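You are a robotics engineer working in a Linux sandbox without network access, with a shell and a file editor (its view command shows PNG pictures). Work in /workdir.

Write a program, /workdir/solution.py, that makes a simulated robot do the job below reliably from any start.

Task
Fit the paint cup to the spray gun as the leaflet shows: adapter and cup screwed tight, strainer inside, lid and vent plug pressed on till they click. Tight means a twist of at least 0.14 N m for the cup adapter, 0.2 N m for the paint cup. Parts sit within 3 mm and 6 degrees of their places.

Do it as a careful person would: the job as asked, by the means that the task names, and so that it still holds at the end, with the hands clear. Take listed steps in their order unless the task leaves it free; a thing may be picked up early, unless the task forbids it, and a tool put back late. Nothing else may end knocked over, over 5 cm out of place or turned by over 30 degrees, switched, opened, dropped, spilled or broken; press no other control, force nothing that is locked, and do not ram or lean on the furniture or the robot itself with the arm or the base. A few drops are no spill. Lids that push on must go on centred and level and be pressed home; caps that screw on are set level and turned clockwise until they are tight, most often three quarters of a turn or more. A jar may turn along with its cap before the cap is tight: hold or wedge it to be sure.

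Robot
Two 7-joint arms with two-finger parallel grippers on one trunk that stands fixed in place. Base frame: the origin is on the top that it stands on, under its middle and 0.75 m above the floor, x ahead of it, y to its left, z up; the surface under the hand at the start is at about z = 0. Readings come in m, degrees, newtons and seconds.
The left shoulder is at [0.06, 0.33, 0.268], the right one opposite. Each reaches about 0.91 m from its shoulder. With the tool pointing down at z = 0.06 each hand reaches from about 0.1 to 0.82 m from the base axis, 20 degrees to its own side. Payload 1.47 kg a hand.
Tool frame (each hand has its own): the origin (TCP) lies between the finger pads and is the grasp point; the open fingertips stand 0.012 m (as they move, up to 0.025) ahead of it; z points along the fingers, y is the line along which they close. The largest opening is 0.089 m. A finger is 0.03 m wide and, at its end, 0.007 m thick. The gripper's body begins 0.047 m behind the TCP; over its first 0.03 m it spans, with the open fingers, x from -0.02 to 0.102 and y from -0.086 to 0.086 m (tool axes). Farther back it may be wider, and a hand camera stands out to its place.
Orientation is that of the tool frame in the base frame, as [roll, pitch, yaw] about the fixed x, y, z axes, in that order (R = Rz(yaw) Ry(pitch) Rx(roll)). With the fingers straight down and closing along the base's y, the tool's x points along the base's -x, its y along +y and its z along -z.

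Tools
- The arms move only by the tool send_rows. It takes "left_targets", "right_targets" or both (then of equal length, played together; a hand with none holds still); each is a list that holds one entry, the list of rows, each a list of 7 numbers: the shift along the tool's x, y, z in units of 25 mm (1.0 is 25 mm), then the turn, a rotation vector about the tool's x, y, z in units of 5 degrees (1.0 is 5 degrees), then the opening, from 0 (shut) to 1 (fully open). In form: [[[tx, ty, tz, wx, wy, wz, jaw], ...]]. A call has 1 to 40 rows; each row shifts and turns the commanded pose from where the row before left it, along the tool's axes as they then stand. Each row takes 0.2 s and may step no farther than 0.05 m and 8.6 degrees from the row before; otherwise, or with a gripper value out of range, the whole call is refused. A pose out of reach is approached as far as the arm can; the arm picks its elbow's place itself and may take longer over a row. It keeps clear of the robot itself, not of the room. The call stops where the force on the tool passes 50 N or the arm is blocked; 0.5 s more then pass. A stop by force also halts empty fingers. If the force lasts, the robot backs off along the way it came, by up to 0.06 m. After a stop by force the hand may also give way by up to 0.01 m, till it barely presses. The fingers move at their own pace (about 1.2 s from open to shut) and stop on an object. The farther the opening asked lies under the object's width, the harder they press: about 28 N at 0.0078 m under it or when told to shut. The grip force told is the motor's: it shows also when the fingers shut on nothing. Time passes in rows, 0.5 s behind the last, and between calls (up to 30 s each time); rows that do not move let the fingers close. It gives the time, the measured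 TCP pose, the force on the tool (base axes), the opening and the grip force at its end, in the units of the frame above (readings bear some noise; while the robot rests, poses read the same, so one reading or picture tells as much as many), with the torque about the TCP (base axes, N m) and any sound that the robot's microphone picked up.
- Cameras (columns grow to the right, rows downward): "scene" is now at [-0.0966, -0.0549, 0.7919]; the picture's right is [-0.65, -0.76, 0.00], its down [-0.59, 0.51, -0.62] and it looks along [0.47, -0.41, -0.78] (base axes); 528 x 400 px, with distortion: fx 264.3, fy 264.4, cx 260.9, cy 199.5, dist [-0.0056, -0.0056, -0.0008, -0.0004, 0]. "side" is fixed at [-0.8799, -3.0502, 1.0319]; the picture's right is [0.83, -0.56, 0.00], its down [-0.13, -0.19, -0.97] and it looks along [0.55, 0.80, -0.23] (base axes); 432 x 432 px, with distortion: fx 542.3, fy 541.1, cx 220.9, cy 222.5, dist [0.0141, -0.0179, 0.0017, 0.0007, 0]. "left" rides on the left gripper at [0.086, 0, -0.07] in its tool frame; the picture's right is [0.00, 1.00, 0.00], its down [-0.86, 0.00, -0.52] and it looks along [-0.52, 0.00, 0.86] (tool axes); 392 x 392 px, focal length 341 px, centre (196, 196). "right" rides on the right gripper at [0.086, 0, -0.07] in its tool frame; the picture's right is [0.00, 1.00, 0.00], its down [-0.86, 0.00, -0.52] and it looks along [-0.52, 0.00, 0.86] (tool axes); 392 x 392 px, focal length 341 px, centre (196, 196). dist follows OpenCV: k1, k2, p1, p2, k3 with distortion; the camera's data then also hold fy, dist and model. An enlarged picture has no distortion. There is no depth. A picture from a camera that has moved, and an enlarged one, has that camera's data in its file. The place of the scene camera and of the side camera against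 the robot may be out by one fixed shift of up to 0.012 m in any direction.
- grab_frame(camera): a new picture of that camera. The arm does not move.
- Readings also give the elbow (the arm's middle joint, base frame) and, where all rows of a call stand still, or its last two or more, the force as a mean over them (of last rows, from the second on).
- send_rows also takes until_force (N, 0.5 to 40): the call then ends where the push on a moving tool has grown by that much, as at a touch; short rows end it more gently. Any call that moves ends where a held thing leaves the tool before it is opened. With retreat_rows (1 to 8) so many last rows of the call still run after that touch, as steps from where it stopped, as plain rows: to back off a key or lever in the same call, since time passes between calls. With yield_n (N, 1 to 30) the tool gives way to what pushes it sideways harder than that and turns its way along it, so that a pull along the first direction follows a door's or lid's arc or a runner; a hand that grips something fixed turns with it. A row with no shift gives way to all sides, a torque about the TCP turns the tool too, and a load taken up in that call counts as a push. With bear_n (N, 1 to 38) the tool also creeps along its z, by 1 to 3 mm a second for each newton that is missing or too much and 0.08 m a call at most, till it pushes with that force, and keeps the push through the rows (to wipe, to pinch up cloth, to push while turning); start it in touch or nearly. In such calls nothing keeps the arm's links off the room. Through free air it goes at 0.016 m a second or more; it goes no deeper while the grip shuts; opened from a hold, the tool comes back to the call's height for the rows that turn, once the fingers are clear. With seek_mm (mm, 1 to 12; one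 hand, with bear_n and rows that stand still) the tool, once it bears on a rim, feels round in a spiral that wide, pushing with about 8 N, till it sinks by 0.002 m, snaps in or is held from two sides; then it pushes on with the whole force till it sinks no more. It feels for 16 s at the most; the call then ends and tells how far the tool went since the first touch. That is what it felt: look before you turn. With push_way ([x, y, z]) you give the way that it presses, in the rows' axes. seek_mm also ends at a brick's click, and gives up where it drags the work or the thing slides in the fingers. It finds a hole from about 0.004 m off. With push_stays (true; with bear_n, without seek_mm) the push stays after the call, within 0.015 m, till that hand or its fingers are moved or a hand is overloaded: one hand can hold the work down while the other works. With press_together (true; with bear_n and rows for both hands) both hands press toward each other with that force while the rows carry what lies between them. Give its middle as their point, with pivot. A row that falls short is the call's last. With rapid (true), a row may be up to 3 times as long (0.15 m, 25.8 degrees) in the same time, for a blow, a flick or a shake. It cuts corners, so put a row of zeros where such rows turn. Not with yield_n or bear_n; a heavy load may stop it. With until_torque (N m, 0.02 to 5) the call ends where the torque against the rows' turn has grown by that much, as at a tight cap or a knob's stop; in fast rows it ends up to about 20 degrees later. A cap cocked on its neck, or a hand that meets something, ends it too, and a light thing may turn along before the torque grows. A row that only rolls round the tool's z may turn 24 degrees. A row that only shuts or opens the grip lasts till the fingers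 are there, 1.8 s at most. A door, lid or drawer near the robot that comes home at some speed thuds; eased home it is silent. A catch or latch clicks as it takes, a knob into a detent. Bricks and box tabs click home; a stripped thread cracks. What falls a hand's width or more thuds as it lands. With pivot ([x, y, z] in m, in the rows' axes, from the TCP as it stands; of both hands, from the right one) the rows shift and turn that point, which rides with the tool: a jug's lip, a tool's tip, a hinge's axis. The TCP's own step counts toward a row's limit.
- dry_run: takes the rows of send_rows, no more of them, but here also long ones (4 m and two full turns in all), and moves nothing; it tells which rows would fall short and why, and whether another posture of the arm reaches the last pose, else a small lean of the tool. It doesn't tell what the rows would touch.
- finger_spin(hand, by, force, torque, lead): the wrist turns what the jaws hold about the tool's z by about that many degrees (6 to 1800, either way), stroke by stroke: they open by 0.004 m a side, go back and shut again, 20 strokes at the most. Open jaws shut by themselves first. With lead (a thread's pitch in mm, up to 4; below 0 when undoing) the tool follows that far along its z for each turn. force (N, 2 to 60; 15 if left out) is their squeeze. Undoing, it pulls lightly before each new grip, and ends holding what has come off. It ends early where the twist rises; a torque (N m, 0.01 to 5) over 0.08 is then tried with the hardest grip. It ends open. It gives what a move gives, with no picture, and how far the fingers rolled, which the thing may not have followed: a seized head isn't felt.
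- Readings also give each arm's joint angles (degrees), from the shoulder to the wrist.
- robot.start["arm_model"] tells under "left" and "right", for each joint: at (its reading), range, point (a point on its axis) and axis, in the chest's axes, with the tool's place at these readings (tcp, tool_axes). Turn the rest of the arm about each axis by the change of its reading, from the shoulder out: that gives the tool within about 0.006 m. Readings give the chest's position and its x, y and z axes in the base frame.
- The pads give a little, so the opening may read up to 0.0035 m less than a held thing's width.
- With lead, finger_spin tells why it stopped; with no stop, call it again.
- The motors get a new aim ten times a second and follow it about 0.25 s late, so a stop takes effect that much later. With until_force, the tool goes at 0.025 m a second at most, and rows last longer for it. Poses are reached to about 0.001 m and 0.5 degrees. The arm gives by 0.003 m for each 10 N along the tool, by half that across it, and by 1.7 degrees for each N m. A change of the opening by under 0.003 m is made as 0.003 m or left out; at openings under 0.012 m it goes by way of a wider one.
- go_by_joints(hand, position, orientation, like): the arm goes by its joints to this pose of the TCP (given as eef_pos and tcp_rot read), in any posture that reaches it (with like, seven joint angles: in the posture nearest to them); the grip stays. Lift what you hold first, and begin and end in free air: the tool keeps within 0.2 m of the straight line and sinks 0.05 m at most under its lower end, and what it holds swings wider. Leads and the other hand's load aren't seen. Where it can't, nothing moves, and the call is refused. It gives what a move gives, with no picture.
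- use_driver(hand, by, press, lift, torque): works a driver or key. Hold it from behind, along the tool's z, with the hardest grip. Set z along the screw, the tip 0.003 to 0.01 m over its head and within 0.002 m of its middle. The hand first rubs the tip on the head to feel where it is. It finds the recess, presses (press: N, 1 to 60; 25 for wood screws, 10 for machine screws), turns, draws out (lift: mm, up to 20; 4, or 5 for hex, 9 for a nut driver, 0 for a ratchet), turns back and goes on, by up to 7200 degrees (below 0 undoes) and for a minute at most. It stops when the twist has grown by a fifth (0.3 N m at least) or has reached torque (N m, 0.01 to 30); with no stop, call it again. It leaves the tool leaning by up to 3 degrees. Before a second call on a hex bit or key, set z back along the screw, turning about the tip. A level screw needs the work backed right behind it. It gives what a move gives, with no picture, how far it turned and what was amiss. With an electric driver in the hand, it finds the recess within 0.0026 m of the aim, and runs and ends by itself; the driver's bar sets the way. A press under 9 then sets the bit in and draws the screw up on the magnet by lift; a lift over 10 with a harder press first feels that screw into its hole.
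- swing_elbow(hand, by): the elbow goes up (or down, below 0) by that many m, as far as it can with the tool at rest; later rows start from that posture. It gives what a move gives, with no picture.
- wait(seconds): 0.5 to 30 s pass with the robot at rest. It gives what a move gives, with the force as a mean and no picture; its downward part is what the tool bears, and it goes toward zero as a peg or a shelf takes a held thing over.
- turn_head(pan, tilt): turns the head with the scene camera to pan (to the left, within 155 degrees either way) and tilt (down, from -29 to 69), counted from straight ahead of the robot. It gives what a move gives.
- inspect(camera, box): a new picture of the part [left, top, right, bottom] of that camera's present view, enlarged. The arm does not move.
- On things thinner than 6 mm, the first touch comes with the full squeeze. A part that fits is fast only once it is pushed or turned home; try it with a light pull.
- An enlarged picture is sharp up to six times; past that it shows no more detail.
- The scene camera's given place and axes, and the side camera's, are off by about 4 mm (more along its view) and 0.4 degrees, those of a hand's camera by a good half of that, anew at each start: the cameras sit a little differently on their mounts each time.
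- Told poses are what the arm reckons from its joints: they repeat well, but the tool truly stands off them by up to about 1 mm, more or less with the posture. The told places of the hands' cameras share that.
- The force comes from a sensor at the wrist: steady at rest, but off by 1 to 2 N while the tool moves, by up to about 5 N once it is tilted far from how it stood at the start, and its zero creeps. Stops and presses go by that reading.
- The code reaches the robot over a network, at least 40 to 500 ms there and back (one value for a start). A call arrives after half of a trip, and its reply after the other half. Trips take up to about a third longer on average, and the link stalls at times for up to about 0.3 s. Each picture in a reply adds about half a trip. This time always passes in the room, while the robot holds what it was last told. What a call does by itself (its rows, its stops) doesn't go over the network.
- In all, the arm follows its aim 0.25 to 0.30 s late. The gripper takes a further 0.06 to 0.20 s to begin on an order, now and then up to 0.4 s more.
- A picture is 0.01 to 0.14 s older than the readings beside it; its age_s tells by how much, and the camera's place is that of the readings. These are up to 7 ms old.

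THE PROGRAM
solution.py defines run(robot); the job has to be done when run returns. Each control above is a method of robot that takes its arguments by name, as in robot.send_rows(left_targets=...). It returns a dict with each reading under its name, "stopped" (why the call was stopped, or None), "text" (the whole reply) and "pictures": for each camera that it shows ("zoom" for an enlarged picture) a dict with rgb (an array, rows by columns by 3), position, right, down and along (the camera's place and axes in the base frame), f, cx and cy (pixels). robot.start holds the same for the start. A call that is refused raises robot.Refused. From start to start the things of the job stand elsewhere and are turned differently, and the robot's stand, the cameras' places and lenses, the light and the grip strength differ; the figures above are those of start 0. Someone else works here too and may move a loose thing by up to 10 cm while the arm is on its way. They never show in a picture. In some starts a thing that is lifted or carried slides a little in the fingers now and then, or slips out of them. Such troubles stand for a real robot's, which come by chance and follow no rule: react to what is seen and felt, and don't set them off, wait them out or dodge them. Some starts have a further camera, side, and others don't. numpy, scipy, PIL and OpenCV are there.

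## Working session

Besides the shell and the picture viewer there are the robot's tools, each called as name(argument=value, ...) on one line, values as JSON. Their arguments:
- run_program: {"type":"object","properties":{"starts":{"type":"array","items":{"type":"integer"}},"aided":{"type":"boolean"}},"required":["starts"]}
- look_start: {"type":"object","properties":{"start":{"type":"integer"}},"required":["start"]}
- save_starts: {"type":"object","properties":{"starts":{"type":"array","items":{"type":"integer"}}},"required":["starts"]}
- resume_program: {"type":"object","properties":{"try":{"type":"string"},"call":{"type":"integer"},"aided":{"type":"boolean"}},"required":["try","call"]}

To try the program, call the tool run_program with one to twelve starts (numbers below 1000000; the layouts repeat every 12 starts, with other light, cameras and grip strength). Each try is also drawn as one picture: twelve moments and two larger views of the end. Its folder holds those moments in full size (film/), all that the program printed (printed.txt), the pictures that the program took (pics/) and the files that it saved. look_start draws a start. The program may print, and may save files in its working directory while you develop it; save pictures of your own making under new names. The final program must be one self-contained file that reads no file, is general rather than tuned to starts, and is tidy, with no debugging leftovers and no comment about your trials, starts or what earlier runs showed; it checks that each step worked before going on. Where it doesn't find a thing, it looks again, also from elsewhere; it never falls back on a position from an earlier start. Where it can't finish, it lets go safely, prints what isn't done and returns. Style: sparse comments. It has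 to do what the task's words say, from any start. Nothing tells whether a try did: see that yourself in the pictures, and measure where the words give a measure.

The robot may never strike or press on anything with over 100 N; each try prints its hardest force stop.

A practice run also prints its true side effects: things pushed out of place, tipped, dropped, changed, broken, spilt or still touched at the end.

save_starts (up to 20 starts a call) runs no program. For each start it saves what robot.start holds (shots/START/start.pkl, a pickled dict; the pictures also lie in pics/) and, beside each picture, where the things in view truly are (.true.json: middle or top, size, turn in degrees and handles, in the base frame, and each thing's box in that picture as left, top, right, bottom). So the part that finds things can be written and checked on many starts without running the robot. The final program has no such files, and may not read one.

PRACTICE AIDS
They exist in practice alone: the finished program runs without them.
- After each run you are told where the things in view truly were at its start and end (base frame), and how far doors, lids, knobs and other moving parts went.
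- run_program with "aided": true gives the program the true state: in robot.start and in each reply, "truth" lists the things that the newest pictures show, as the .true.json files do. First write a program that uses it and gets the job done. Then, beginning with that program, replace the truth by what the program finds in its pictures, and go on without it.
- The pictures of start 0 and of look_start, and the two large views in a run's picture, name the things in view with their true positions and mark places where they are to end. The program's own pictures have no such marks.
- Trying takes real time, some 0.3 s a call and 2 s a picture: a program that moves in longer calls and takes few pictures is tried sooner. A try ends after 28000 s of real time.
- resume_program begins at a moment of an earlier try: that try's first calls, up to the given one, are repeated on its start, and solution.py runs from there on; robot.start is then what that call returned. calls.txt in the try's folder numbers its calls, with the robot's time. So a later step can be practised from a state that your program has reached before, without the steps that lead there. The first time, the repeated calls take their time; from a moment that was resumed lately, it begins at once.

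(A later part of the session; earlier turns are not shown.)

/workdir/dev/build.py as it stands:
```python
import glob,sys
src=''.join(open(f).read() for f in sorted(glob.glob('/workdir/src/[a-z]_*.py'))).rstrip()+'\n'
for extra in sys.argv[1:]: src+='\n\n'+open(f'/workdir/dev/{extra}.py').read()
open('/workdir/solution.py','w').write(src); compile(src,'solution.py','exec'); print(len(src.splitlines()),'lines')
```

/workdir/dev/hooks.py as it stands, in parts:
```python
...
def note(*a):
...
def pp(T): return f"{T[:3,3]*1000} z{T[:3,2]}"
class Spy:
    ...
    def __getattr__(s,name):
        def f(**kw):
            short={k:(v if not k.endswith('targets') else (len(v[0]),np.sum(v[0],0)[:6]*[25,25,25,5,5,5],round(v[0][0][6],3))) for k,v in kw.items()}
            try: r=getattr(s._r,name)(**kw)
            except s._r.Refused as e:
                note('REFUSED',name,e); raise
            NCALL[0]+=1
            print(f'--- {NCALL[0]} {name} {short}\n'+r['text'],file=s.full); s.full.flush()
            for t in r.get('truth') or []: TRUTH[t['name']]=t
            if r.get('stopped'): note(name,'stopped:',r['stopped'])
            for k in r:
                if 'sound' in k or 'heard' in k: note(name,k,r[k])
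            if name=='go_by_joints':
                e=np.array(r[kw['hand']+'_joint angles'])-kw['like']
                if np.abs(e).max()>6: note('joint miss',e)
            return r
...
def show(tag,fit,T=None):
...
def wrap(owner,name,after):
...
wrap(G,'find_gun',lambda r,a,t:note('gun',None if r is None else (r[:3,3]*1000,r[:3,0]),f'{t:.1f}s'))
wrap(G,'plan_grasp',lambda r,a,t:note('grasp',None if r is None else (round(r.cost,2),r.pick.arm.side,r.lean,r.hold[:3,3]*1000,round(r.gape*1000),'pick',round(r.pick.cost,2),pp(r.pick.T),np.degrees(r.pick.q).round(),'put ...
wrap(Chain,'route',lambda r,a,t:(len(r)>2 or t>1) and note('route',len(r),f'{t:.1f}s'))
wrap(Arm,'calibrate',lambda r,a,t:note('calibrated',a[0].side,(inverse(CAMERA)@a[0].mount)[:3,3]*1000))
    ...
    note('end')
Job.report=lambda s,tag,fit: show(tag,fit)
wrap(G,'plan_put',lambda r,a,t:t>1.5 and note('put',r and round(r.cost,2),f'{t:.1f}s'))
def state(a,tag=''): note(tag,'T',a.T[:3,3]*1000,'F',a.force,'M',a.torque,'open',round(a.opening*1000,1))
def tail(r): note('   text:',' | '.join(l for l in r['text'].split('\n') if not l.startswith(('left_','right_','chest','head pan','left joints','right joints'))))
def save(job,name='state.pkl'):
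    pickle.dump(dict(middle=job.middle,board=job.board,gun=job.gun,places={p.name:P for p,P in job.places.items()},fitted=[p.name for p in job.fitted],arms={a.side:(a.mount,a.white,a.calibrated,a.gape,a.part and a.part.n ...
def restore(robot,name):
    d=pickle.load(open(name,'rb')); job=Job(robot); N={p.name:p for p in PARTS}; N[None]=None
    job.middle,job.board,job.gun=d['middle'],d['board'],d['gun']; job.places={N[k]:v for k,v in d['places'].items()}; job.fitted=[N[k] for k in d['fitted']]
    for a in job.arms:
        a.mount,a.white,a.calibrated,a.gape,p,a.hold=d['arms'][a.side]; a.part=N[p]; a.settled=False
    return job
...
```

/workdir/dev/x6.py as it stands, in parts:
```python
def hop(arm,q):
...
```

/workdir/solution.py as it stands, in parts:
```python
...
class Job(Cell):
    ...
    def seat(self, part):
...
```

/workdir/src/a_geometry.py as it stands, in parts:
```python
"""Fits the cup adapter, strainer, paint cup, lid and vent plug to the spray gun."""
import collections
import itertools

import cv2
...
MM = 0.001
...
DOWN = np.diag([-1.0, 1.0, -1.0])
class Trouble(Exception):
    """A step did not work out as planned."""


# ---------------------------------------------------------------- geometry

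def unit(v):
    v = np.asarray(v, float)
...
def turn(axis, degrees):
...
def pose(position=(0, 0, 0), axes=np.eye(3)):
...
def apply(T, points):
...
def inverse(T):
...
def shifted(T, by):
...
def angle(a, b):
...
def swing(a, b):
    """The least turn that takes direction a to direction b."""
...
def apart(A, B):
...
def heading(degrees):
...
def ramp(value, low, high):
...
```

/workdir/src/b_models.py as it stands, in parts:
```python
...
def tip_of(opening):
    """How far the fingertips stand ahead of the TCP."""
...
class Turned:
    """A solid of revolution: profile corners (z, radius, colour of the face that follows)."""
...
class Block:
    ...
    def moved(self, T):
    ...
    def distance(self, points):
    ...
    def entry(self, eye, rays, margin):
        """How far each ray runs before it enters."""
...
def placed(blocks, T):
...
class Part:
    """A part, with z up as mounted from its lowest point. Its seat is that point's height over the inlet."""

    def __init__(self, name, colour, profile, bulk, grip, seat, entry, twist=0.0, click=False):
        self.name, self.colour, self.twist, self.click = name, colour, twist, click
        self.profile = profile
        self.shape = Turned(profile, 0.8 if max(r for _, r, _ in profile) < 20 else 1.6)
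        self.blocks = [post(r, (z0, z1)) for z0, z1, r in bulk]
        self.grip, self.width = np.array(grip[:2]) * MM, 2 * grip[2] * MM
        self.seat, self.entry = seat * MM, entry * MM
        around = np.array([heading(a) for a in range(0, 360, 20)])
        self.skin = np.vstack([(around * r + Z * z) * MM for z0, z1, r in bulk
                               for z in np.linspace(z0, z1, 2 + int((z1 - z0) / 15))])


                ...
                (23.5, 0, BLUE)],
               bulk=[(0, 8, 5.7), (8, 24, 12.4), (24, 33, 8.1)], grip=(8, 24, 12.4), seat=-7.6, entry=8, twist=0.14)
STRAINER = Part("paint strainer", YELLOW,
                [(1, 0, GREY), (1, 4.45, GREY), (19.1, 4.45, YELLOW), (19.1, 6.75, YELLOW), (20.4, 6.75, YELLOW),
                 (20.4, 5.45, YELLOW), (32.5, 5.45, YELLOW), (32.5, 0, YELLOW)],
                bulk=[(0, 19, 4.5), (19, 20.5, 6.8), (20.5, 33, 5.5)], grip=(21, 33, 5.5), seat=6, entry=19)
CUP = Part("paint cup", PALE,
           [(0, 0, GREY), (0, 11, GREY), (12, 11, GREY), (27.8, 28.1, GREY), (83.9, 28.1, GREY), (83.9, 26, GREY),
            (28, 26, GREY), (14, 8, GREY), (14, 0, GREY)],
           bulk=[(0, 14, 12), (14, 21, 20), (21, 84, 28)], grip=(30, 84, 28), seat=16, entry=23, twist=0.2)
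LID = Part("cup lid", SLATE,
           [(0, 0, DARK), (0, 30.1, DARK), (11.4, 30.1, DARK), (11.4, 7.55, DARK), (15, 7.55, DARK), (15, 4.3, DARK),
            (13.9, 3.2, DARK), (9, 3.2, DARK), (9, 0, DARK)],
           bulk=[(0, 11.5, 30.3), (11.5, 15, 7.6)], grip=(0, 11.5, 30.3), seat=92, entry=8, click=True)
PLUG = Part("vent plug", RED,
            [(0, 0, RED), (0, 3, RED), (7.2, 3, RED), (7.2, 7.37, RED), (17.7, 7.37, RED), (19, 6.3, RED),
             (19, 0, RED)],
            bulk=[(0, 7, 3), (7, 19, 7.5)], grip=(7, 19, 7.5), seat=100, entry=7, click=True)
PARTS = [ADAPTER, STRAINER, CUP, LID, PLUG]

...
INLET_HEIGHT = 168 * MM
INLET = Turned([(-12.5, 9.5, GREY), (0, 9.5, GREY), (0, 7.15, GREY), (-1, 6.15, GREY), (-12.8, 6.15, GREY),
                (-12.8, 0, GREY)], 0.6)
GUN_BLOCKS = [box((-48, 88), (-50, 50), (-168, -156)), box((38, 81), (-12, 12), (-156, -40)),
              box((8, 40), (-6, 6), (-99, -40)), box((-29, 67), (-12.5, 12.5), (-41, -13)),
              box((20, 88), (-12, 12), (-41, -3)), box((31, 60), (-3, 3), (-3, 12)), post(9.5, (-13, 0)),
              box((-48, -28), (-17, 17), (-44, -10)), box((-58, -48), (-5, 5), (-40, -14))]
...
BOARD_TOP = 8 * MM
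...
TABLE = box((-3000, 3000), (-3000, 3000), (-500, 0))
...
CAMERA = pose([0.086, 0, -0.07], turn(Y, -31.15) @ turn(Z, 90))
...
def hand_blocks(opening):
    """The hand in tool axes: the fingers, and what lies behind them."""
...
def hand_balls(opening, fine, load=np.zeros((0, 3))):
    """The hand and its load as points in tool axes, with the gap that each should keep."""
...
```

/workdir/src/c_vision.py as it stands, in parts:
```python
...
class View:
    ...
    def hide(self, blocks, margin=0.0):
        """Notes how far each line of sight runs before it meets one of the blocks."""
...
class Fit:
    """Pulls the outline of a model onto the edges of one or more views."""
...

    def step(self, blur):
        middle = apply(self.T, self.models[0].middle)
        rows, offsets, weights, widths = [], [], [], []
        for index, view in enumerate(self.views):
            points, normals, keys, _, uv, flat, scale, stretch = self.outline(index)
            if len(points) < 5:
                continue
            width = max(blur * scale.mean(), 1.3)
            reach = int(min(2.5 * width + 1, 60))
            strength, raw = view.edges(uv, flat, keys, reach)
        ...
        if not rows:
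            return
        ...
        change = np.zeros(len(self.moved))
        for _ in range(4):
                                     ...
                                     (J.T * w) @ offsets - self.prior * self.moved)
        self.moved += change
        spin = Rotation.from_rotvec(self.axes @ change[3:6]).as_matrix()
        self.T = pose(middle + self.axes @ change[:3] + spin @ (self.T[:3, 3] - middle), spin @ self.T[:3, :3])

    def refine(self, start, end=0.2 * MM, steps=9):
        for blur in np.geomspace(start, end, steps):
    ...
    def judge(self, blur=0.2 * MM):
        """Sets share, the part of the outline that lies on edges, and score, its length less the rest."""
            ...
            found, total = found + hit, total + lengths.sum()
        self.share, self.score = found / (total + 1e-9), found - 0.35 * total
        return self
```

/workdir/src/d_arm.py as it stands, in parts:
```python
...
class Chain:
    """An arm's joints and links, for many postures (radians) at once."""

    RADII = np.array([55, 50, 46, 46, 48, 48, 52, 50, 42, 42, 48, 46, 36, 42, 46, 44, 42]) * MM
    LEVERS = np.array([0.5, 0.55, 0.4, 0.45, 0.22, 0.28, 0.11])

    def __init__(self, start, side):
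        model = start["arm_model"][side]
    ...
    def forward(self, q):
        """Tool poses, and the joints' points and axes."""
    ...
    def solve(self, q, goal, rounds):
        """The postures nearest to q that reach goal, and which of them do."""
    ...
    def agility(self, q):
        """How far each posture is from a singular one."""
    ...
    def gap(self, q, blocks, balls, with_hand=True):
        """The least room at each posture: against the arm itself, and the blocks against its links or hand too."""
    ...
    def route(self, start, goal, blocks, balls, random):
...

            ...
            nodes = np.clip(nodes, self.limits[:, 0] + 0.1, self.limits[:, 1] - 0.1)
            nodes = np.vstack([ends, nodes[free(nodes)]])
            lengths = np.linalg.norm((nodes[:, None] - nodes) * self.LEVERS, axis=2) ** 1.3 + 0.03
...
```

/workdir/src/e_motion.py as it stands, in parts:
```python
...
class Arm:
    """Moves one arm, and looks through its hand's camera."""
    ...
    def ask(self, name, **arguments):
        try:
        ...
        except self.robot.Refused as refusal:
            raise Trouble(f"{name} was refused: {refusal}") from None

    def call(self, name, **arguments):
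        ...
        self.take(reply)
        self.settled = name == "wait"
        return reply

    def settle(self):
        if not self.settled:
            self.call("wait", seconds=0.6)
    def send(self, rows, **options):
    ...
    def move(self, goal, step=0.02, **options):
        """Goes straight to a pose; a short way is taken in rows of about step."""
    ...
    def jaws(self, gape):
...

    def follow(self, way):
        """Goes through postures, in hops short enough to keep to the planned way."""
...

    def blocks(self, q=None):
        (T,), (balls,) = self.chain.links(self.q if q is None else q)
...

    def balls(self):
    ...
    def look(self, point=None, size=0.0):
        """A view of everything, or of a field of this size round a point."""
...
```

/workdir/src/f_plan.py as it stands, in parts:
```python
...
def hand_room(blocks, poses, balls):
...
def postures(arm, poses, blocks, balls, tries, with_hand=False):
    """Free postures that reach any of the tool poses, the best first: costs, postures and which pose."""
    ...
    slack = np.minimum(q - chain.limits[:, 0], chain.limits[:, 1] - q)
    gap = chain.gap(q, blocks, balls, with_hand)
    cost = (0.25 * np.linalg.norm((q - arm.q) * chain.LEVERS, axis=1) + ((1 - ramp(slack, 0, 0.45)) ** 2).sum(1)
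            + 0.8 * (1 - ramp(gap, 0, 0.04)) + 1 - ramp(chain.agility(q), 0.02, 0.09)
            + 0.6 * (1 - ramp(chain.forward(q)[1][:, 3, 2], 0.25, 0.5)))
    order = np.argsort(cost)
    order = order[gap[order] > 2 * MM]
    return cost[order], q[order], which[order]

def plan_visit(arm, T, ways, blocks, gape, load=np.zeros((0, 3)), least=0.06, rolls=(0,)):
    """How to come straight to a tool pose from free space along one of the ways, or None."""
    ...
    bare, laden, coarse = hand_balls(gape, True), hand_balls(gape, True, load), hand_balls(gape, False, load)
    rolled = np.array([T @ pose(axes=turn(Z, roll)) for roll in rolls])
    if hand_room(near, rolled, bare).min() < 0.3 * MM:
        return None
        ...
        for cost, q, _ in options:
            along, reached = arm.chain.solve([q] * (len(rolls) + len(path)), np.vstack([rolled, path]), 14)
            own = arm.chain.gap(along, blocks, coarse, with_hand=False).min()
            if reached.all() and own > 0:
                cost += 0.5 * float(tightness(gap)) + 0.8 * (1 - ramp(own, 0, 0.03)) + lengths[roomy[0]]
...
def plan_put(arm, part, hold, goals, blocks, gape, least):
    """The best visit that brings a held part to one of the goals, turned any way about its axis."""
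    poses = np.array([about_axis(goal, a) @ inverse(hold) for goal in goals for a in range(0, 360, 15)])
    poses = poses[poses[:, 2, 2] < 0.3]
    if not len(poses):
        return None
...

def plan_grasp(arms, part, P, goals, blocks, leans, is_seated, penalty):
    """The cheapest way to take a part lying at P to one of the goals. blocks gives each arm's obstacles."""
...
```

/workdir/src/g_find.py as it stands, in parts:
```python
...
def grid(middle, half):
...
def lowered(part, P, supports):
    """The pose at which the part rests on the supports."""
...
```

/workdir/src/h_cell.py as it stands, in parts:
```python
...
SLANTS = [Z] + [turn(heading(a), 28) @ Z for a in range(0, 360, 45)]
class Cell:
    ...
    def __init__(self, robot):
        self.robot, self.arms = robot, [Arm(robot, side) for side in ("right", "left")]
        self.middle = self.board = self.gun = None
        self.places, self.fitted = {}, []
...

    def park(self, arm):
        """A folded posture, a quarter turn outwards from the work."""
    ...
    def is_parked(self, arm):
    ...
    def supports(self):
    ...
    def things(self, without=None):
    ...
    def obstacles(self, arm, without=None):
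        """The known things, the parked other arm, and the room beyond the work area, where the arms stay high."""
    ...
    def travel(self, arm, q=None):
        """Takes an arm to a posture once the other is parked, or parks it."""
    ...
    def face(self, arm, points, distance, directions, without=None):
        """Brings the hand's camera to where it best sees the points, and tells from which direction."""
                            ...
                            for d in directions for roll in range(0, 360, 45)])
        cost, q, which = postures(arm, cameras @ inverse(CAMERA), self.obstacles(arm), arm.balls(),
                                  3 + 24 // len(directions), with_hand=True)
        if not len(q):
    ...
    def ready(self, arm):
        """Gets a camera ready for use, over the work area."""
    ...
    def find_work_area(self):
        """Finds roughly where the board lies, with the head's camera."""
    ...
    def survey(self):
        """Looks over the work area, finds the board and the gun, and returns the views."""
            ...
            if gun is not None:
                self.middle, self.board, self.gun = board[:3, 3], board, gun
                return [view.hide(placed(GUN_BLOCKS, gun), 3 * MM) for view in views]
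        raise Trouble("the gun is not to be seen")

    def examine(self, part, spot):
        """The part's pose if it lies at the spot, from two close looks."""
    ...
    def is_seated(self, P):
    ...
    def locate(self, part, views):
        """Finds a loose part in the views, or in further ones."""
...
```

```bash
cd /workdir
cp -r src src_old1 && python - <<'EOF'
import re
def sub(f,a,b,n=1):
    s=open(f).read(); assert s.count(a)>=1,(f,a); open(f,'w').write(s.replace(a,b) if n==0 else s.replace(a,b,n))
sub('src/a_geometry.py','import collections\n','import collections\nimport contextlib\n')
f='src/b_models.py'
sub(f,'''    """A part, with z up as mounted from its lowest point. Its seat is that point's height over the inlet."""

    def __init__(self, name, colour, profile, bulk, grip, seat, entry, twist=0.0, click=False):''','''    """A part, with z up as mounted from its lowest point.

    The heights of that point over the inlet are: where it meets the part below, where it is safely
    in, where it rests loose, and its seat.
    """

    def __init__(self, name, colour, profile, bulk, grip, heights, twist=0.0, click=False):''')
sub(f,'self.seat, self.entry = seat * MM, entry * MM','self.entry, self.inside, self.rest, self.seat = np.array(heights) * MM')
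sub(f,'grip=(8, 24, 12.4), seat=-7.6, entry=8, twist=0.14)','grip=(8, 24, 12.4),\n               heights=(0, -1.5, -3, -7.6), twist=0.14)')
sub(f,'grip=(21, 33, 5.5), seat=6, entry=19)','grip=(21, 33, 5.5),\n                heights=(25, 14, 6, 6))')
sub(f,'grip=(30, 84, 28), seat=16, entry=23, twist=0.2)','grip=(30, 84, 28),\n           heights=(39, 25, 21, 16), twist=0.2)')
sub(f,'grip=(0, 11.5, 30.3), seat=92, entry=8, click=True)','grip=(0, 11.5, 30.3),\n           heights=(100, 95, 92, 91), click=True)')
sub(f,'grip=(7, 19, 7.5), seat=100, entry=7, click=True)','grip=(7, 19, 7.5),\n            heights=(106, 103.5, 100, 99), click=True)')
f='src/c_vision.py'
sub(f,'''    def step(self, blur):
        middle''','''    def nudge(self, change):
        self.moved[:len(change)] += change
        middle = apply(self.T, self.models[0].middle)
        spin = Rotation.from_rotvec(self.axes @ change[3:6]).as_matrix()
        self.T = pose(middle + self.axes @ change[:3] + spin @ (self.T[:3, 3] - middle), spin @ self.T[:3, :3])
        return self

    def step(self, blur):
        middle''')
sub(f,'''        self.moved += change
        spin = Rotation.from_rotvec(self.axes @ change[3:6]).as_matrix()
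        self.T = pose(middle + self.axes @ change[:3] + spin @ (self.T[:3, 3] - middle), spin @ self.T[:3, :3])

    def refine''','''        self.nudge(change)

    def refine''')
sub(f,'''        self.share, self.score = found / (total + 1e-9), found - 0.35 * total
        return self
''','''        self.share, self.score, self.length = found / (total + 1e-9), found - 0.35 * total, total
        return self


def best_fit(shape, views, T, spread, axes=np.eye(3)):
    """The best of several fits that begin round about T. The spread is in mm and degrees along the axes."""
    spread = np.array(spread) * [MM, MM, MM, 1, 1, 1]
    fits = [Fit(shape, views, T, spread, axes).refine(2.5 * MM).judge()]
    for shift in np.vstack([views[0].T[:3, :2].T, -views[0].T[:3, :2].T]) @ axes:
        change = np.append(shift * np.minimum(spread[:3], 2.5 * MM), np.zeros(3))
        fits.append(Fit(shape, views, T, spread, axes).nudge(change).refine(1.2 * MM, steps=7).judge())
    return max(fits, key=lambda fit: fit.share - 0.006 * fit.prior @ fit.moved ** 2)
''')
f='src/d_arm.py'
sub(f,'nodes = np.vstack([ends, nodes[free(nodes)]])','nodes = np.vstack([ends, nodes[free(nodes) & (self.agility(nodes) > self.STIFF)]])')
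sub(f,'''0.22, 0.28, 0.11])
''','''0.22, 0.28, 0.11])
    STIFF = 0.03
''')
f='src/e_motion.py'
sub(f,'''        self.settled = name == "wait"
''','''        self.settled = name == "wait"
        if self.part and self.opening < self.part.width - 5 * MM:
            part, self.part = self.part, None
            raise Trouble(f"the {part.name} slipped out of the hand")
''')
s=open(f).read(); a=s.index('    def follow'); b=s.index('    def blocks')
open(f,'w').write(s[:a]+'''    def hop(self, q):
        """Goes by the joints to a posture near by, and tells whether the robot would."""
        T = self.chain.forward(q)[0][0]
        try:
            reply = self.call("go_by_joints", hand=self.side, position=T[:3, 3].tolist(),
                              orientation=Rotation.from_matrix(T[:3, :3]).as_euler("xyz", degrees=True).tolist(),
                              like=np.degrees(q).tolist())
        except Refusal:
            return False
        if reply["stopped"] or np.abs(self.q - q) @ Chain.LEVERS > 0.2:
            raise Trouble(f"the {self.side} arm left its way ({reply['stopped']})")
        return True

    def follow(self, way):
        """Goes through postures, in hops short enough to keep to the planned way."""
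        for start, goal in zip(way, way[1:]):
            length = np.abs(goal - start) @ Chain.LEVERS
            left = length
            while left > 0.002:
                for stride in left / np.ceil(left / 0.45) * np.array([1, 0.7, 1.3, 0.4, 0.2]):
                    q = goal + (start - goal) * max(left - stride, 0) / length
                    if (stride >= left or self.chain.agility(q)[0] > Chain.STIFF or stride < 0.1) and self.hop(q):
                        break
                else:
                    raise Trouble(f"the {self.side} arm finds no way")
                left -= stride

'''+s[b:])
sub(f,'raise Trouble(f"{name} was refused','raise Refusal(f"{name} was refused')
sub('src/a_geometry.py','''as planned."""
''','''as planned."""


class Refusal(Trouble):
    """The robot would not make a move."""
''')
f='src/f_plan.py'
sub(f,'order = order[gap[order] > 2 * MM]','order = order[((gap > 2 * MM) & (agility > Chain.STIFF))[order]]')
sub(f,'    gap = chain.gap(q, blocks, balls, with_hand)\n','    gap, agility = chain.gap(q, blocks, balls, with_hand), chain.agility(q)\n')
sub(f,'ramp(chain.agility(q), 0.02, 0.09)','ramp(agility, 0.02, 0.09)')
sub(f,', least=0.06, rolls=(0,)):',', least=0.06):')
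sub(f,'''    rolled = np.array([T @ pose(axes=turn(Z, roll)) for roll in rolls])
    if hand_room(near, rolled, bare).min() < 0.3 * MM:''','''    if hand_room(near, T, bare) < 0.3 * MM:''')
sub(f,'arm.chain.solve([q] * (len(rolls) + len(path)), np.vstack([rolled, path]), 14)','arm.chain.solve([q] * len(path), path, 14)')
sub(f,'if reached.all() and own > 0:','if reached.all() and own > 0 and arm.chain.agility(along).min() > 0.8 * Chain.STIFF:')
sub(f,'''    poses = poses[poses[:, 2, 2] < 0.3]
''','''    poses = poses[(poses[:, 2, 2] < 0.3) & (hand_room([TABLE], poses, hand_balls(gape, False)) > -0.01)]
''')
s=open(f).read()
s=s.replace('''def plan_grasp(''','''def plan_vantage(arm, T, q, ring, blocks):
    """A posture near the tool pose T, turned alike, whose camera sees the ring past the hand's load; or None."""
    side, eye = T[:3, 1], CAMERA[:3, 3]
    shifts = np.array([up * Z + ahead * np.cross(side, Z) + aside * side for up in (0, 0.015, 0.035, 0.06)
                       for ahead in np.linspace(-0.14, 0.14, 15) for aside in (0, -0.04, 0.04)])
    rays = unit(apply(inverse(T), ring - shifts[:, None]) - eye)
    screens = hand_blocks(arm.opening)[0] + placed(arm.part.blocks, arm.hold)
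    seen = rays @ CAMERA[:3, :3]
    shown = ((np.min([block.entry(eye, rays, 2 * MM) for block in screens], 0) > 1)
             & (np.abs(seen[..., :2]).max(-1) < 0.5 * seen[..., 2]) & (rays @ T[2, :3] < -0.42)).mean(1)
    order = np.argsort(np.linalg.norm(shifts, axis=1) - 0.1 * shown)
    for shift in shifts[order[shown[order] > 0.45][:10]]:
        path = np.array([shifted(T, shift * share) for share in np.linspace(0, 1, 8)])
        along, reached = arm.chain.solve([q] * len(path), path, 16)
        if (reached.all() and arm.chain.agility(along).min() > Chain.STIFF
                and (arm.chain.gap(along, blocks, arm.balls()) > np.linspace(-0.006, 0.008, 8)).all()):
            return along[-1]
    return None


def plan_grasp(''')
open(f,'w').write(s)
f='src/h_cell.py'
sub(f,'''        cost, q, which = postures(arm, cameras @ inverse(CAMERA), self.obstacles(arm), arm.balls(),
''','''        past_load = pose(axes=turn(X, -17 if arm.part else 0))
        cost, q, which = postures(arm, cameras @ past_load @ inverse(CAMERA), self.obstacles(arm), arm.balls(),
''')
sub(f,'''                self.middle, self.board, self.gun = board[:3, 3], board, gun
                return [view.hide(placed(GUN_BLOCKS, gun), 3 * MM) for view in views]
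''','''                self.middle, self.board = board[:3, 3], board
                self.set_gun(gun)
                mounted = [block for part in self.fitted for block in placed(part.blocks, self.places[part])]
                return [view.hide(placed(GUN_BLOCKS, gun) + mounted, 3 * MM) for view in views]
''')
sub(f,'''    def park(self, arm):''','''    def on_gun(self, height):
        return self.gun @ pose(height * Z)

    def set_gun(self, gun):
        """Notes where the gun stands, with what is on it."""
        self.gun = pose([*gun[:2, 3], BOARD_TOP + INLET_HEIGHT], swing(gun[:3, 2], Z) @ gun[:3, :3])
        self.places.update({part: self.on_gun(part.seat) for part in self.fitted})
        if self.loose:
            self.places[self.loose] = self.on_gun(self.loose.rest)

    def park(self, arm):''')
sub(f,'self.middle = self.board = self.gun = None','self.middle = self.board = self.gun = self.loose = None')
EOF
cat > src/i_job.py <<'EOF'
# ---------------------------------------------------------------- the job

MOUNTING_LEANS = {0: 0, 15: 0.3, 30: 0.4, 45: 0.4, 60: 0.4, 75: 0.7, 90: 0.9,
                  -15: 0.4, -30: 1.0, -45: 1.3, -60: 1.6, -90: 2.0}
ANY_LEANS = {lean: 0 for lean in range(-165, 181, 15)}
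PITCH_OF_THREAD = 1.5


class Job(Cell):
    """Takes the parts one by one and fits them."""

    def __init__(self, robot):
        super().__init__(robot)
        self.missed = []

    def holder(self):
        return next((arm for arm in self.arms if arm.part), None)

    @contextlib.contextmanager
    def visiting(self, visit):
        """Whatever happens close to things, the hand leaves them the way it came."""
        arm, way = visit.arm, unit(visit.far[:3, 3] - visit.T[:3, 3])
        try:
            yield way
        finally:
            left = (visit.far[:3, 3] - arm.T[:3, 3]) @ way
            if left > 0.03:
                arm.move(shifted(arm.T, 0.022 * way), step=0.006)
            left = (visit.far[:3, 3] - arm.T[:3, 3]) @ way
            if left > 3 * MM:
                arm.reach(shifted(arm.T, left * way), within=3 * MM)

    # ---- looking

    def sight(self, arm, part, P, spread, blocks, axes=np.eye(3)):
        view = arm.look(apply(P, part.shape.middle), 1.15 * max(part.shape.height, part.width) + 0.02).hide(blocks)
        return best_fit(part.shape, [view], P, spread, axes)

    def stack(self):
        """What the next part goes onto, as one shape in the gun's frame."""
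        shown = self.fitted[-2:] if self.fitted[-1:] == [STRAINER] else self.fitted[-1:]
        if not shown:
            return INLET
        return Turned([(z + part.seat / MM, r, key) for part in shown for z, r, key in part.profile],
                      shown[0].shape.spacing / MM)

    def sight_stack(self, arm):
        """Looks where the top of the gun's stack truly stands, and tells how far that is from where it was."""
        shape, before = self.stack(), self.gun
        blocks = placed(GUN_BLOCKS[:6], self.gun) + (placed(arm.part.blocks, arm.T @ arm.hold) if arm.part else [])
        view = arm.look(apply(self.gun, (shape.height - 0.008) * Z), 2.2 * shape.radius + 0.02).hide(blocks)
        fit = best_fit(shape, [view], self.gun, [3, 3, 0.3, 0.2, 0.2, 0.01])
        if fit.share < 0.4:
            raise Trouble("the gun is not where it was")
        self.set_gun(pose(apply(fit.T, shape.height * Z), self.gun[:3, :3]))
        return apart(before, self.gun)[0]

    def sight_load(self, arm):
        """Looks how the part sits between the fingers, and tells how far that is from how it sat."""
        part, P = arm.part, arm.T @ arm.hold
        fit = self.sight(arm, part, P, [1.5, 0.3, 1.5, 0.3, 3, 0.3], self.things(), arm.T[:3, :3])
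        if fit.share < 0.4:
            fit = best_fit(part.shape, fit.views, P, [6, 0.3, 6, 0.3, 15, 0.3], arm.T[:3, :3])
        if fit.share < 0.35:
            raise Trouble(f"the {part.name} is not in the hand as it should be")
        arm.hold = inverse(arm.T) @ fit.T
        return apart(P, fit.T)[0]

    # ---- taking and laying down

    def plan(self, part, goals, leans):
        def penalty(arm, lean, spin):
            return 0.5 * self.is_parked(arm) + 0.7 * sum(
                miss[:2] == (part, arm) and abs(miss[2] - lean) < 20 and abs(miss[3] - spin) < 20
                for miss in self.missed)

        P = self.places[part]
        return plan_grasp(self.arms, part, P, goals, {arm: self.obstacles(arm, part) for arm in self.arms}, leans,
                          self.is_seated(P), penalty)

    def pick(self, part, grasp):
        arm, T, P = grasp.pick.arm, grasp.pick.T, self.places[part]
        self.ready(arm)
        arm.jaws(grasp.gape)
        self.travel(arm, grasp.pick.q)
        del self.places[part]
        with self.visiting(grasp.pick) as way:
            arm.reach(shifted(T, 0.045 * way), until_force=8)
            fit = self.sight(arm, part, P, [3, 3, 1, 2, 2, 5], self.things())
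            if fit.length > part.width:
                if fit.share < 0.42 or apart(fit.T, P)[0] > 8 * MM:
                    raise Trouble(f"the {part.name} is not where it was")
                T, P = fit.T @ inverse(P) @ T, fit.T
            self.missed.append((part, arm, *grasp.lean))
            arm.reach(shifted(T, 0.025 * way), within=0.7 * MM, until_force=6)
            arm.reach(T, step=0.004, until_force=6)
            hold = inverse(arm.T) @ P
            arm.jaws(0)
            if abs(arm.opening + MM - part.width) > 3 * MM:
                arm.jaws(grasp.gape)
                raise Trouble(f"the fingers did not close on the {part.name}")
            axes = swing(hold[:3, 2], hold[:3, 2] * [1, 0, 1]) @ hold[:3, :3]
            arm.part = part
            arm.hold = pose((apply(hold, part.grip.mean() * Z) - part.grip.mean() * axes[:, 2]) * [1, 0, 1], axes)
        self.sight_load(arm)
        return arm

    def rests(self, part, axis):
        """Poses in which to lay a part down so that it can be taken again better."""
        if part is LID and axis[2] < 0:
            return [self.on_gun(LID.entry + LID.grip[1]) @ pose(axes=DOWN)]
        points = apply(self.board, grid(np.zeros(3), 0.12)[::8, ::8].reshape(-1, 3) * [1.1, 0.5, 0])
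        tall = [block for block in self.things(part) if block is not TABLE and block.T[2, 3] > BOARD_TOP]
        free = np.min([block.distance(points + z * Z) for block in tall + self.arms[0].chain.stand
                       for z in (0.005, 0.1)], 0)
        spots = []
        for _ in range(2):
            spots.append(points[free.argmax()])
            free[np.linalg.norm(points - spots[-1], axis=1) < 0.09] = -1
        lying = [np.eye(3)] if part is LID else [turn(Z, yaw) @ turn(Y, 90) for yaw in range(0, 360, 45)]
        return [lowered(part, pose(spot + 0.07 * Z - axes @ part.shape.middle, axes), self.supports())
                for spot in spots for axes in lying]

    def lay(self, arm, goals):
        """Lays the held part down at one of the goals."""
        part = arm.part
        put = plan_put(arm, part, arm.hold, goals, self.obstacles(arm), part.width + 0.01, 0.06)
        if not put:
            raise Trouble(f"there is no place to lay the {part.name} down")
        self.travel(arm, put.q)
        with self.visiting(put):
            arm.reach(shifted(put.T, 0.012 * Z), until_force=6)
            arm.move(shifted(put.T, -0.006 * Z), step=0.002, until_force=3)
            arm.part, self.places[part] = None, arm.T @ arm.hold
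            arm.jaws(part.width + 0.01)

    def fetch(self, part):
        """Takes the part so that it can be mounted, laying it down in between if need be."""
        for _ in range(3):
            grasp = self.plan(part, [self.on_gun(part.rest)], MOUNTING_LEANS)
            if grasp:
                return self.pick(part, grasp)
            goals = self.rests(part, self.places[part][:3, 2])
            grasp = self.plan(part, goals, ANY_LEANS)
            if not grasp:
                break
            self.lay(self.pick(part, grasp), goals)
            P = self.places[part]
            if P[2, 3] < 0.1:
                P = self.examine(part, apply(P, part.grip.mean() * Z))
            if P is None:
                raise Trouble(f"the {part.name} has rolled away")
            self.places[part] = P
        raise Trouble(f"the {part.name} cannot be taken where it lies")

    # ---- mounting

    def bring(self, arm):
        """Carries the held part to above its place, and sights that place on the way."""
        part, shape = arm.part, self.stack()
        ring = np.array([shape.r[shape.z == shape.height].max() * heading(a) for a in range(0, 360, 30)])
        for _ in range(3):
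            blocks, lift = self.obstacles(arm), part.entry - part.rest + 0.012
            put = plan_put(arm, part, arm.hold, [self.on_gun(part.rest)], blocks, part.width + 0.01, lift + 0.035)
            if not put:
                self.lay(arm, self.rests(part, Z))
                raise Trouble(f"the {part.name} cannot be brought to its place as it was held")
            points = apply(self.on_gun(shape.height), ring)
            vantage = plan_vantage(arm, shifted(put.T, lift * Z), put.q, points, blocks)
            if vantage is None:
                self.face(arm, points, 0.27, SLANTS[1:], self.fitted[-1] if self.fitted else None)
            else:
                self.travel(arm, vantage)
            if self.sight_stack(arm) < 5 * MM:
                if vantage is None:
                    self.travel(arm, put.q)
                self.sight_load(arm)
                return put
        raise Trouble("the gun does not stand still")

    def aim(self, arm, T, height):
        """The tool pose nearest to T that holds the part upright at this height on the gun."""
        P = T @ arm.hold
        return pose(apply(self.gun, height * Z), swing(P[:3, 2], Z) @ P[:3, :3]) @ inverse(arm.hold)

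    def insert(self, arm):
        """Lowers the held part into its place and lets go of it there."""
        part, put = arm.part, self.bring(arm)

        def height():
            return (inverse(self.gun) @ arm.T @ arm.hold)[2, 3]

        with self.visiting(put):
            arm.reach(self.aim(arm, put.T, part.entry + 0.012), within=3 * MM, until_force=8)
            for attempt in range(4):
                for _ in range(3):
                    arm.reach(self.aim(arm, put.T, part.entry + 0.006), within=0.5 * MM)
                    if self.sight_load(arm) < 0.8 * MM:
                        break
                arm.reach(self.aim(arm, put.T, part.entry + 0.004), within=0.5 * MM)
                reply = arm.move(self.aim(arm, put.T, part.rest - 0.008), step=0.002, until_force=3)
                if attempt and height() > part.inside:
                    arm.send([np.zeros(6)] * 3, bear_n=6, seek_mm=2 + attempt, push_way=(-arm.T[2, :3]).tolist())
                if not reply["stopped"] or height() < part.rest - 0.005:
                    raise Trouble("the gun is not where it was")
                if height() < part.inside:
                    break
                arm.move(shifted(arm.T, (part.entry + 0.006 - height()) * Z), step=0.005)
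            else:
                raise Trouble(f"the {part.name} does not go in")
            arm.part, self.loose, self.places[part] = None, part, self.on_gun(part.rest)
            arm.jaws(part.width + 0.01)

    def check_on_gun(self, arm, part, height):
        """Makes sure that the part stands upright on the gun at about this height, and notes where."""
        P = self.on_gun(height)
        fit = self.sight(arm, part, P, [2, 2, 0.5, 2, 2, 0.01], self.things(part))
        if fit.share < 0.4 or angle(fit.T[:3, 2], Z) > 6 or apart(fit.T, P)[0] > 4 * MM:
            raise Trouble(f"the {part.name} does not sit right")
        self.set_gun(shifted(self.gun, apply(fit.T, part.shape.middle) - apply(P, part.shape.middle)))

    def screw(self, arm, part):
        """Turns the part between the fingers until it is tight."""
        rolled, turns = 0, (part.rest - part.seat) / MM / PITCH_OF_THREAD * 360
        while rolled < 2 * turns:
            reply = arm.call("finger_spin", hand=arm.side, by=max(turns + 90 - rolled, 180), force=15,
                             torque=1.4 * part.twist, lead=PITCH_OF_THREAD)
            arm.gape, rolled = arm.opening, rolled + max(abs(reply["fingers rolled"]), 90)
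            if "torque asked" in (reply["stopped"] or ""):
                return
        raise Trouble(f"the {part.name} does not get tight")

    def press(self, arm, part, T):
        """Feels for the part's top, and presses it home if it is one that clicks."""
        arm.reach(shifted(T, 0.008 * Z), until_force=6)
        arm.move(shifted(T, -0.006 * Z), step=0.002, until_force=3)
        heard = False
        for force in (14, 22, 30, 38) if part.click else ():
            drift = (T[:3, 3] - arm.T[:3, 3]) @ arm.T[:3, :3] * [1, 1, 0] / 0.025
            reply = arm.send([[*drift, 0, 0, 0]] + [np.zeros(6)] * 7, bear_n=force)
            heard = "heard" in reply
            if heard:
                break
        return heard

    def fasten(self, part):
        """Screws or presses home the part that rests loose on the gun."""
        if part.twist:
            gape, reach = part.width + 0.012, part.grip[1] - min(0.7 * np.ptp(part.grip), 0.03)
            hold = pose((tip_of(part.width) + reach) * Z, DOWN)
        else:
            gape, hold = 0.0, pose((tip_of(0) + part.shape.height) * Z, DOWN)
        for arm in sorted(self.arms, key=self.is_parked):
            visit = plan_put(arm, part, hold, [self.places[part]], self.obstacles(arm, part), gape, 0.07)
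            if visit:
                break
        else:
            raise Trouble(f"the {part.name} cannot be reached from above")
        self.ready(arm)
        self.travel(arm, visit.q)
        arm.jaws(max(gape, 0.04))
        self.check_on_gun(arm, part, part.rest)
        arm.jaws(gape)
        with self.visiting(visit):
            T = pose(apply(self.gun, part.rest * Z), (visit.T @ hold)[:3, :3]) @ inverse(hold)
            if part.twist:
                arm.reach(shifted(T, 0.04 * Z), within=0.7 * MM, until_force=6)
                arm.reach(T, step=0.005, until_force=6)
                self.screw(arm, part)
            elif self.press(arm, part, T) != part.click:
                raise Trouble(f"the {part.name} did not click")
        arm.jaws(max(gape, 0.04))
        self.check_on_gun(arm, part, part.seat)
        self.loose = None
        self.fitted.append(part)
        self.set_gun(self.gun)

    def mount(self, part):
        """One go at a part, from whatever state it is in."""
        if self.loose is not part:
            self.insert(self.holder() or self.fetch(part))
        self.fasten(part)

    def look_round(self, parts):
        views = self.survey()
        for part in parts:
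            if part is not self.loose and part not in [arm.part for arm in self.arms]:
                with contextlib.suppress(Trouble):
                    self.locate(part, views)

    def work(self):
        self.find_work_area()
        self.look_round(PARTS)
        for part in PARTS:
            self.mount(part)

    def finish(self):
        for arm in self.arms:
            if not self.is_parked(arm):
                self.travel(arm)


def run(robot):
    job = Job(robot)
    job.work()
    job.finish()
EOF
python - <<'EOF'
s=open('/workdir/dev/hooks.py').read()
s=s.replace("Job.report=lambda s,tag,fit: show(tag,fit)\n",'''import sys,inspect
def _bf(r,a,t):
    fr=[f.function for f in inspect.stack(0)[2:6]]; tag=[f for f in fr if f not in('sight','w')][0]
    show(tag,r); nm=[p.name for p in PARTS if p.shape is a[0]]
    if nm and nm[0] in TRUTH: note('    centre',apply(r.T,a[0].middle)*1000,'tilt',round(angle(r.T[:3,2],Z),1),'truth',np.array(TRUTH[nm[0]]['centre'])*1000,TRUTH[nm[0]]['tilt'])
    os.makedirs('data',exist_ok=True)
    pickle.dump(dict(tag=tag,name=nm[0] if nm else None,profile=list(zip(a[0].z/MM,a[0].r/MM,a[0].colours)),views=[(dict(rgb=v.rgb,f=v.f,cx=v.centre[0]+.5,cy=v.centre[1]+.5),v.T,v.white,v.front[::4,::4].astype('f2')) for v in a[1]],T=a[2],spread=a[3],axes=a[4] if len(a)>4 else np.eye(3),fit=r.T,truth=dict(TRUTH)),open(f'data/f{NPIC[0]:02d}.pkl','wb'))
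wrap(G,'best_fit',_bf)
wrap(G,'plan_vantage',lambda r,a,t:note('vantage',None if r is None else (a[0].chain.forward(r)[0][0][:3,3]-a[1][:3,3])*1000))
for _n in ('pick','lay','insert','fasten','bring','screw','press','sight_load','sight_stack','check_on_gun','locate','survey'):
    wrap(Job,_n,lambda r,a,t,_n=_n:_n in('pick','lay','insert','fasten') and note('== done',_n,*[x.name for x in a if isinstance(x,Part)]))
JOB=[None]; _init=Job.__init__
def _i(s,r): _init(s,r); JOB[0]=s
Job.__init__=_i
_call=Arm.call
def _c(s,name,**k):
    r=_call(s,name,**k); j=JOB[0]
    if name=='finger_spin': note('spin',k['by'],'rolled',r.get('fingers rolled'),'strokes',r.get('strokes'),s.T[:3,3]*1000,s.torque)
    elif j and j.gun is not None and (k.get('until_force')==3 or 'bear_n' in k):
        w=(inverse(j.gun)@s.T@s.hold)[:3,3] if s.part else apply(inverse(j.gun)@s.T,tip_of(s.opening)*Z)
        note('touch',{a:b for a,b in k.items() if a in('bear_n','seek_mm')},'load' if s.part else 'tip',w*1000,'F',s.force,'M',s.torque)
        if 'seek_mm' in k: tail(r)
    return r
Arm.call=_c
for _n in ('mount','look_round'):
    wrap(Job,_n,lambda r,a,t:save(a[0],f's{NCALL[0]}.pkl'))
''')
s=s.replace("if r.get('stopped'): note(name,'stopped:',r['stopped'])","if r.get('stopped') and not(kw.get('until_force')==3 and 'as much as' in r['stopped']): note(name,'stopped:',r['stopped'][:110])")
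s=s.replace("fitted=[p.name for p in job.fitted],","fitted=[p.name for p in job.fitted],loose=job.loose and job.loose.name,")
s=s.replace("job.fitted=[N[k] for k in d['fitted']]","job.fitted=[N[k] for k in d['fitted']]; job.loose=N[d.get('loose')]")
s=s.replace("note('REFUSED',name,e); raise","note('REFUSED',name,e,np.round(kw.get('like',0))); raise")
s=s.replace("(round(r.cost,2),r.pick.arm.side,r.lean,r.hold[:3,3]*1000,round(r.gape*1000),'pick',round(r.pick.cost,2),pp(r.pick.T),np.degrees(r.pick.q).round(),'put',round(r.put.cost,2),pp(r.put.T))","f'{r.cost:.2f} {r.pick.arm.side} {r.lean} hold {r.hold[:3,3]*1000} gape {r.gape*1000:.0f} pick {r.pick.cost:.2f} {pp(r.pick.T)} {np.degrees(r.pick.q).round()} put {r.put.cost:.2f} z{r.put.T[:3,2]}'")
s=s.replace("wrap(Chain,'route',lambda r,a,t:(len(r)>2 or t>1)","wrap(Chain,'route',lambda r,a,t:t>2")
open('/workdir/dev/hooks.py','w').write(s)
EOF
python dev/build.py hooks; cat dev/t12.py
```

```text
1702 lines
exec(open('/workdir/dev/lib.py').read()); __name__='x'; exec(open('/workdir/dev/t11.py').read().split("\n",1)[1])
ims=[]
for i in range(12):
    vs,th=load(i); d=pickle.load(open(f'shots/{i}/start.pkl','rb')); t0=time.time()
    p=d['pictures']['scene']; v=View(p,camera_of(p))
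    class R: start=d
    arms=[Arm(R,s) for s in ('left','right')]
    v.hide(arms[0].blocks()+arms[1].blocks()+MAST[:3])
    w=tint([v],grid(np.array([.3,0,0]),.3))-TABLE_TINT; v.balance(w)
    sc,T=matches([v],np.array([.3,0,.008]),.7,[(BOARD,post(90,(-1,1)),0.2)])[0]
    c=np.array(th['spray gun board']['centre'])
    print(i,'scene',w,round(sc,2),(T[:2,3]-c[:2])*1000,end=' ')
    mid=T[:3,3]
    for v in vs: v.hide(MAST[:3]+arms[1].chain.stand)
    w=tint(vs,grid(mid,.25))-TABLE_TINT
    for v in vs: v.balance(w)
    B=find_board(vs,mid); 
    w2=tint(vs,apply(B,grid(np.zeros(3),.08)*[1.8,1,1]))
    print('board',(B[:2,3]-c[:2])*1000,round(np.degrees(np.arctan2(B[1,0],B[0,0]))-th['spray gun board']['yaw'],1),w,w2,end=' ')
    G=find_gun(vs,B[:3,3]); g=th['spray gun']
    print('gun',(apply(G,[.0155,0,0])[:2]-g['centre'][:2])*1000,round(np.degrees(np.arctan2(G[1,0],G[0,0]))-g['yaw'],1),round(time.time()-t0,1))
    for v in vs: v.hide(placed(GUN_BLOCKS,G))
    for part in PARTS:
        print('    ',part.name[-7:],[(round(float(s),2),int(np.linalg.norm(x[:2]-th[part.name]['centre'][:2])*1000)) for s,x in spots(vs,part,B[:3,3],.5)],end='')
    print()
```

```bash
cd /workdir && sed -i 's/heard = "heard" in reply/heard = any(sound in str(reply.get("heard")) for sound in ("snap", "click"))/' src/i_job.py && python dev/build.py hooks && grep -n "def \|^class " src/i_job.py | wc -l && cat > dev/show.py <<'EOF'
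import sys,glob,re
pat=sys.argv[2] if len(sys.argv)>2 else '.'
for d in sorted(glob.glob(f'/workdir/runs/{sys.argv[1]}*')):
    print('=====',d.split('/')[-1])
    for l in open(d+'/log.txt'):
        if re.search(pat,l): print(re.sub(r'\s+',' ',l.replace('[ ','['))[:230])
EOF
```

```text
1702 lines
27
```

run_program(starts=[6,0], aided=true)

```text
start 6: the program ran to its end; ended at 708 s after 380 calls; force stops 0; side effects: none; picture: runs/018_start6/film.png
truly, at the start (base frame, m): spray gun middle [0.326, -0.292, 0.098], turned 150.0 degrees; paint strainer middle [0.249, -0.163, 0.025], turned -134.0 degrees; cup adapter middle [0.3, -0.183, 0.027], turned -86.0 degrees; paint cup middle [0.34, -0.574, 0.028], turned 95.0 degrees; cup lid middle [0.183, -0.409, 0.016], turned -149.0 degrees; vent plug middle [0.194, -0.268, 0.02], turned -86.0 degrees; webcam middle [0.351, 0.108, 0.044], turned 90.0 degrees; desk calendar middle [0.565, 0.095, 0.064], turned 94.0 degrees
truly, at the end (base frame, m): spray gun middle [0.328, -0.291, 0.098], turned 150.0 degrees; cup adapter middle [0.341, -0.299, 0.185], turned -162.0 degrees; paint cup middle [0.341, -0.299, 0.234], turned 146.0 degrees; cup lid middle [0.341, -0.299, 0.275], turned -44.0 degrees; vent plug middle [0.341, -0.299, 0.285], turned -131.0 degrees; computer monitor middle [0.499, 0.569, 0.213], turned -80.0 degrees

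start 0: the program ran to its end; ended at 116 s after 78 calls; force stops 0; side effects: none; picture: runs/018_start0/film.png
truly, at the start (base frame, m): spray gun middle [0.27, -0.294, 0.098], turned -93.0 degrees; paint strainer middle [0.34, -0.196, 0.017], turned -16.0 degrees; cup adapter middle [0.192, -0.206, 0.021], turned 1.0 degrees; paint cup middle [0.289, -0.428, 0.05], turned -93.0 degrees; cup lid middle [0.211, -0.429, 0.016], turned 168.0 degrees; vent plug middle [0.176, -0.248, 0.02], turned -93.0 degrees; purple tape roll middle [0.511, -0.432, 0.023], turned 90.0 degrees; desk calendar middle [0.565, 0.095, 0.064], turned 94.0 degrees; webcam middle [0.351, 0.108, 0.044], turned 90.0 degrees; spray gun board middle [0.239, -0.302, 0.015], turned -93.0 degrees; spray gun leaflet middle [0.648, -0.25, 0.133], turned -90.0 degrees; computer monitor power button middle [0.491, 0.303, 0.084], slid to -0.0 (shut 0.0, open 0.004); computer mouse middle [0.465, 0.27, 0.019], turned 170.0 degrees
truly, at the end (base frame, m): spray gun middle [0.27, -0.294, 0.098], turned -93.0 degrees; cup adapter middle [0.192, -0.206, 0.021], turned 1.0 degrees; paint cup middle [0.289, -0.428, 0.05], turned -93.0 degrees; cup lid middle [0.211, -0.429, 0.016], turned 168.0 degrees; vent plug middle [0.176, -0.248, 0.02], turned -93.0 degrees; spray gun board middle [0.239, -0.302, 0.015], turned -93.0 degrees; webcam middle [0.351, 0.108, 0.044], turned 90.0 degrees; computer monitor middle [0.499, 0.569, 0.213], turned -80.0 degrees; purple tape roll middle [0.511, -0.432, 0.023], turned 90.0 degrees; portable hard drive middle [0.29, 0.24, 0.011], turned 98.0 degrees; spray gun leaflet middle [0.648, -0.25, 0.133], turned -90.0 degrees
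truly, parts that move: computer monitor power button slides from 0 (shut) to 4 (open) mm: -0 at the start, -0 to -0 on the way, -0 at the end
", line 1568, in mount
    self.insert(self.holder() or self.fetch(part))
                                 ~~~~~~~~~~^^^^^^
  File "solution.py", line 1441, in fetch
    raise Trouble(f"the {part.name} cannot be taken where it lies")
<run_path>.Trouble: the cup adapter cannot be taken where it lies
```

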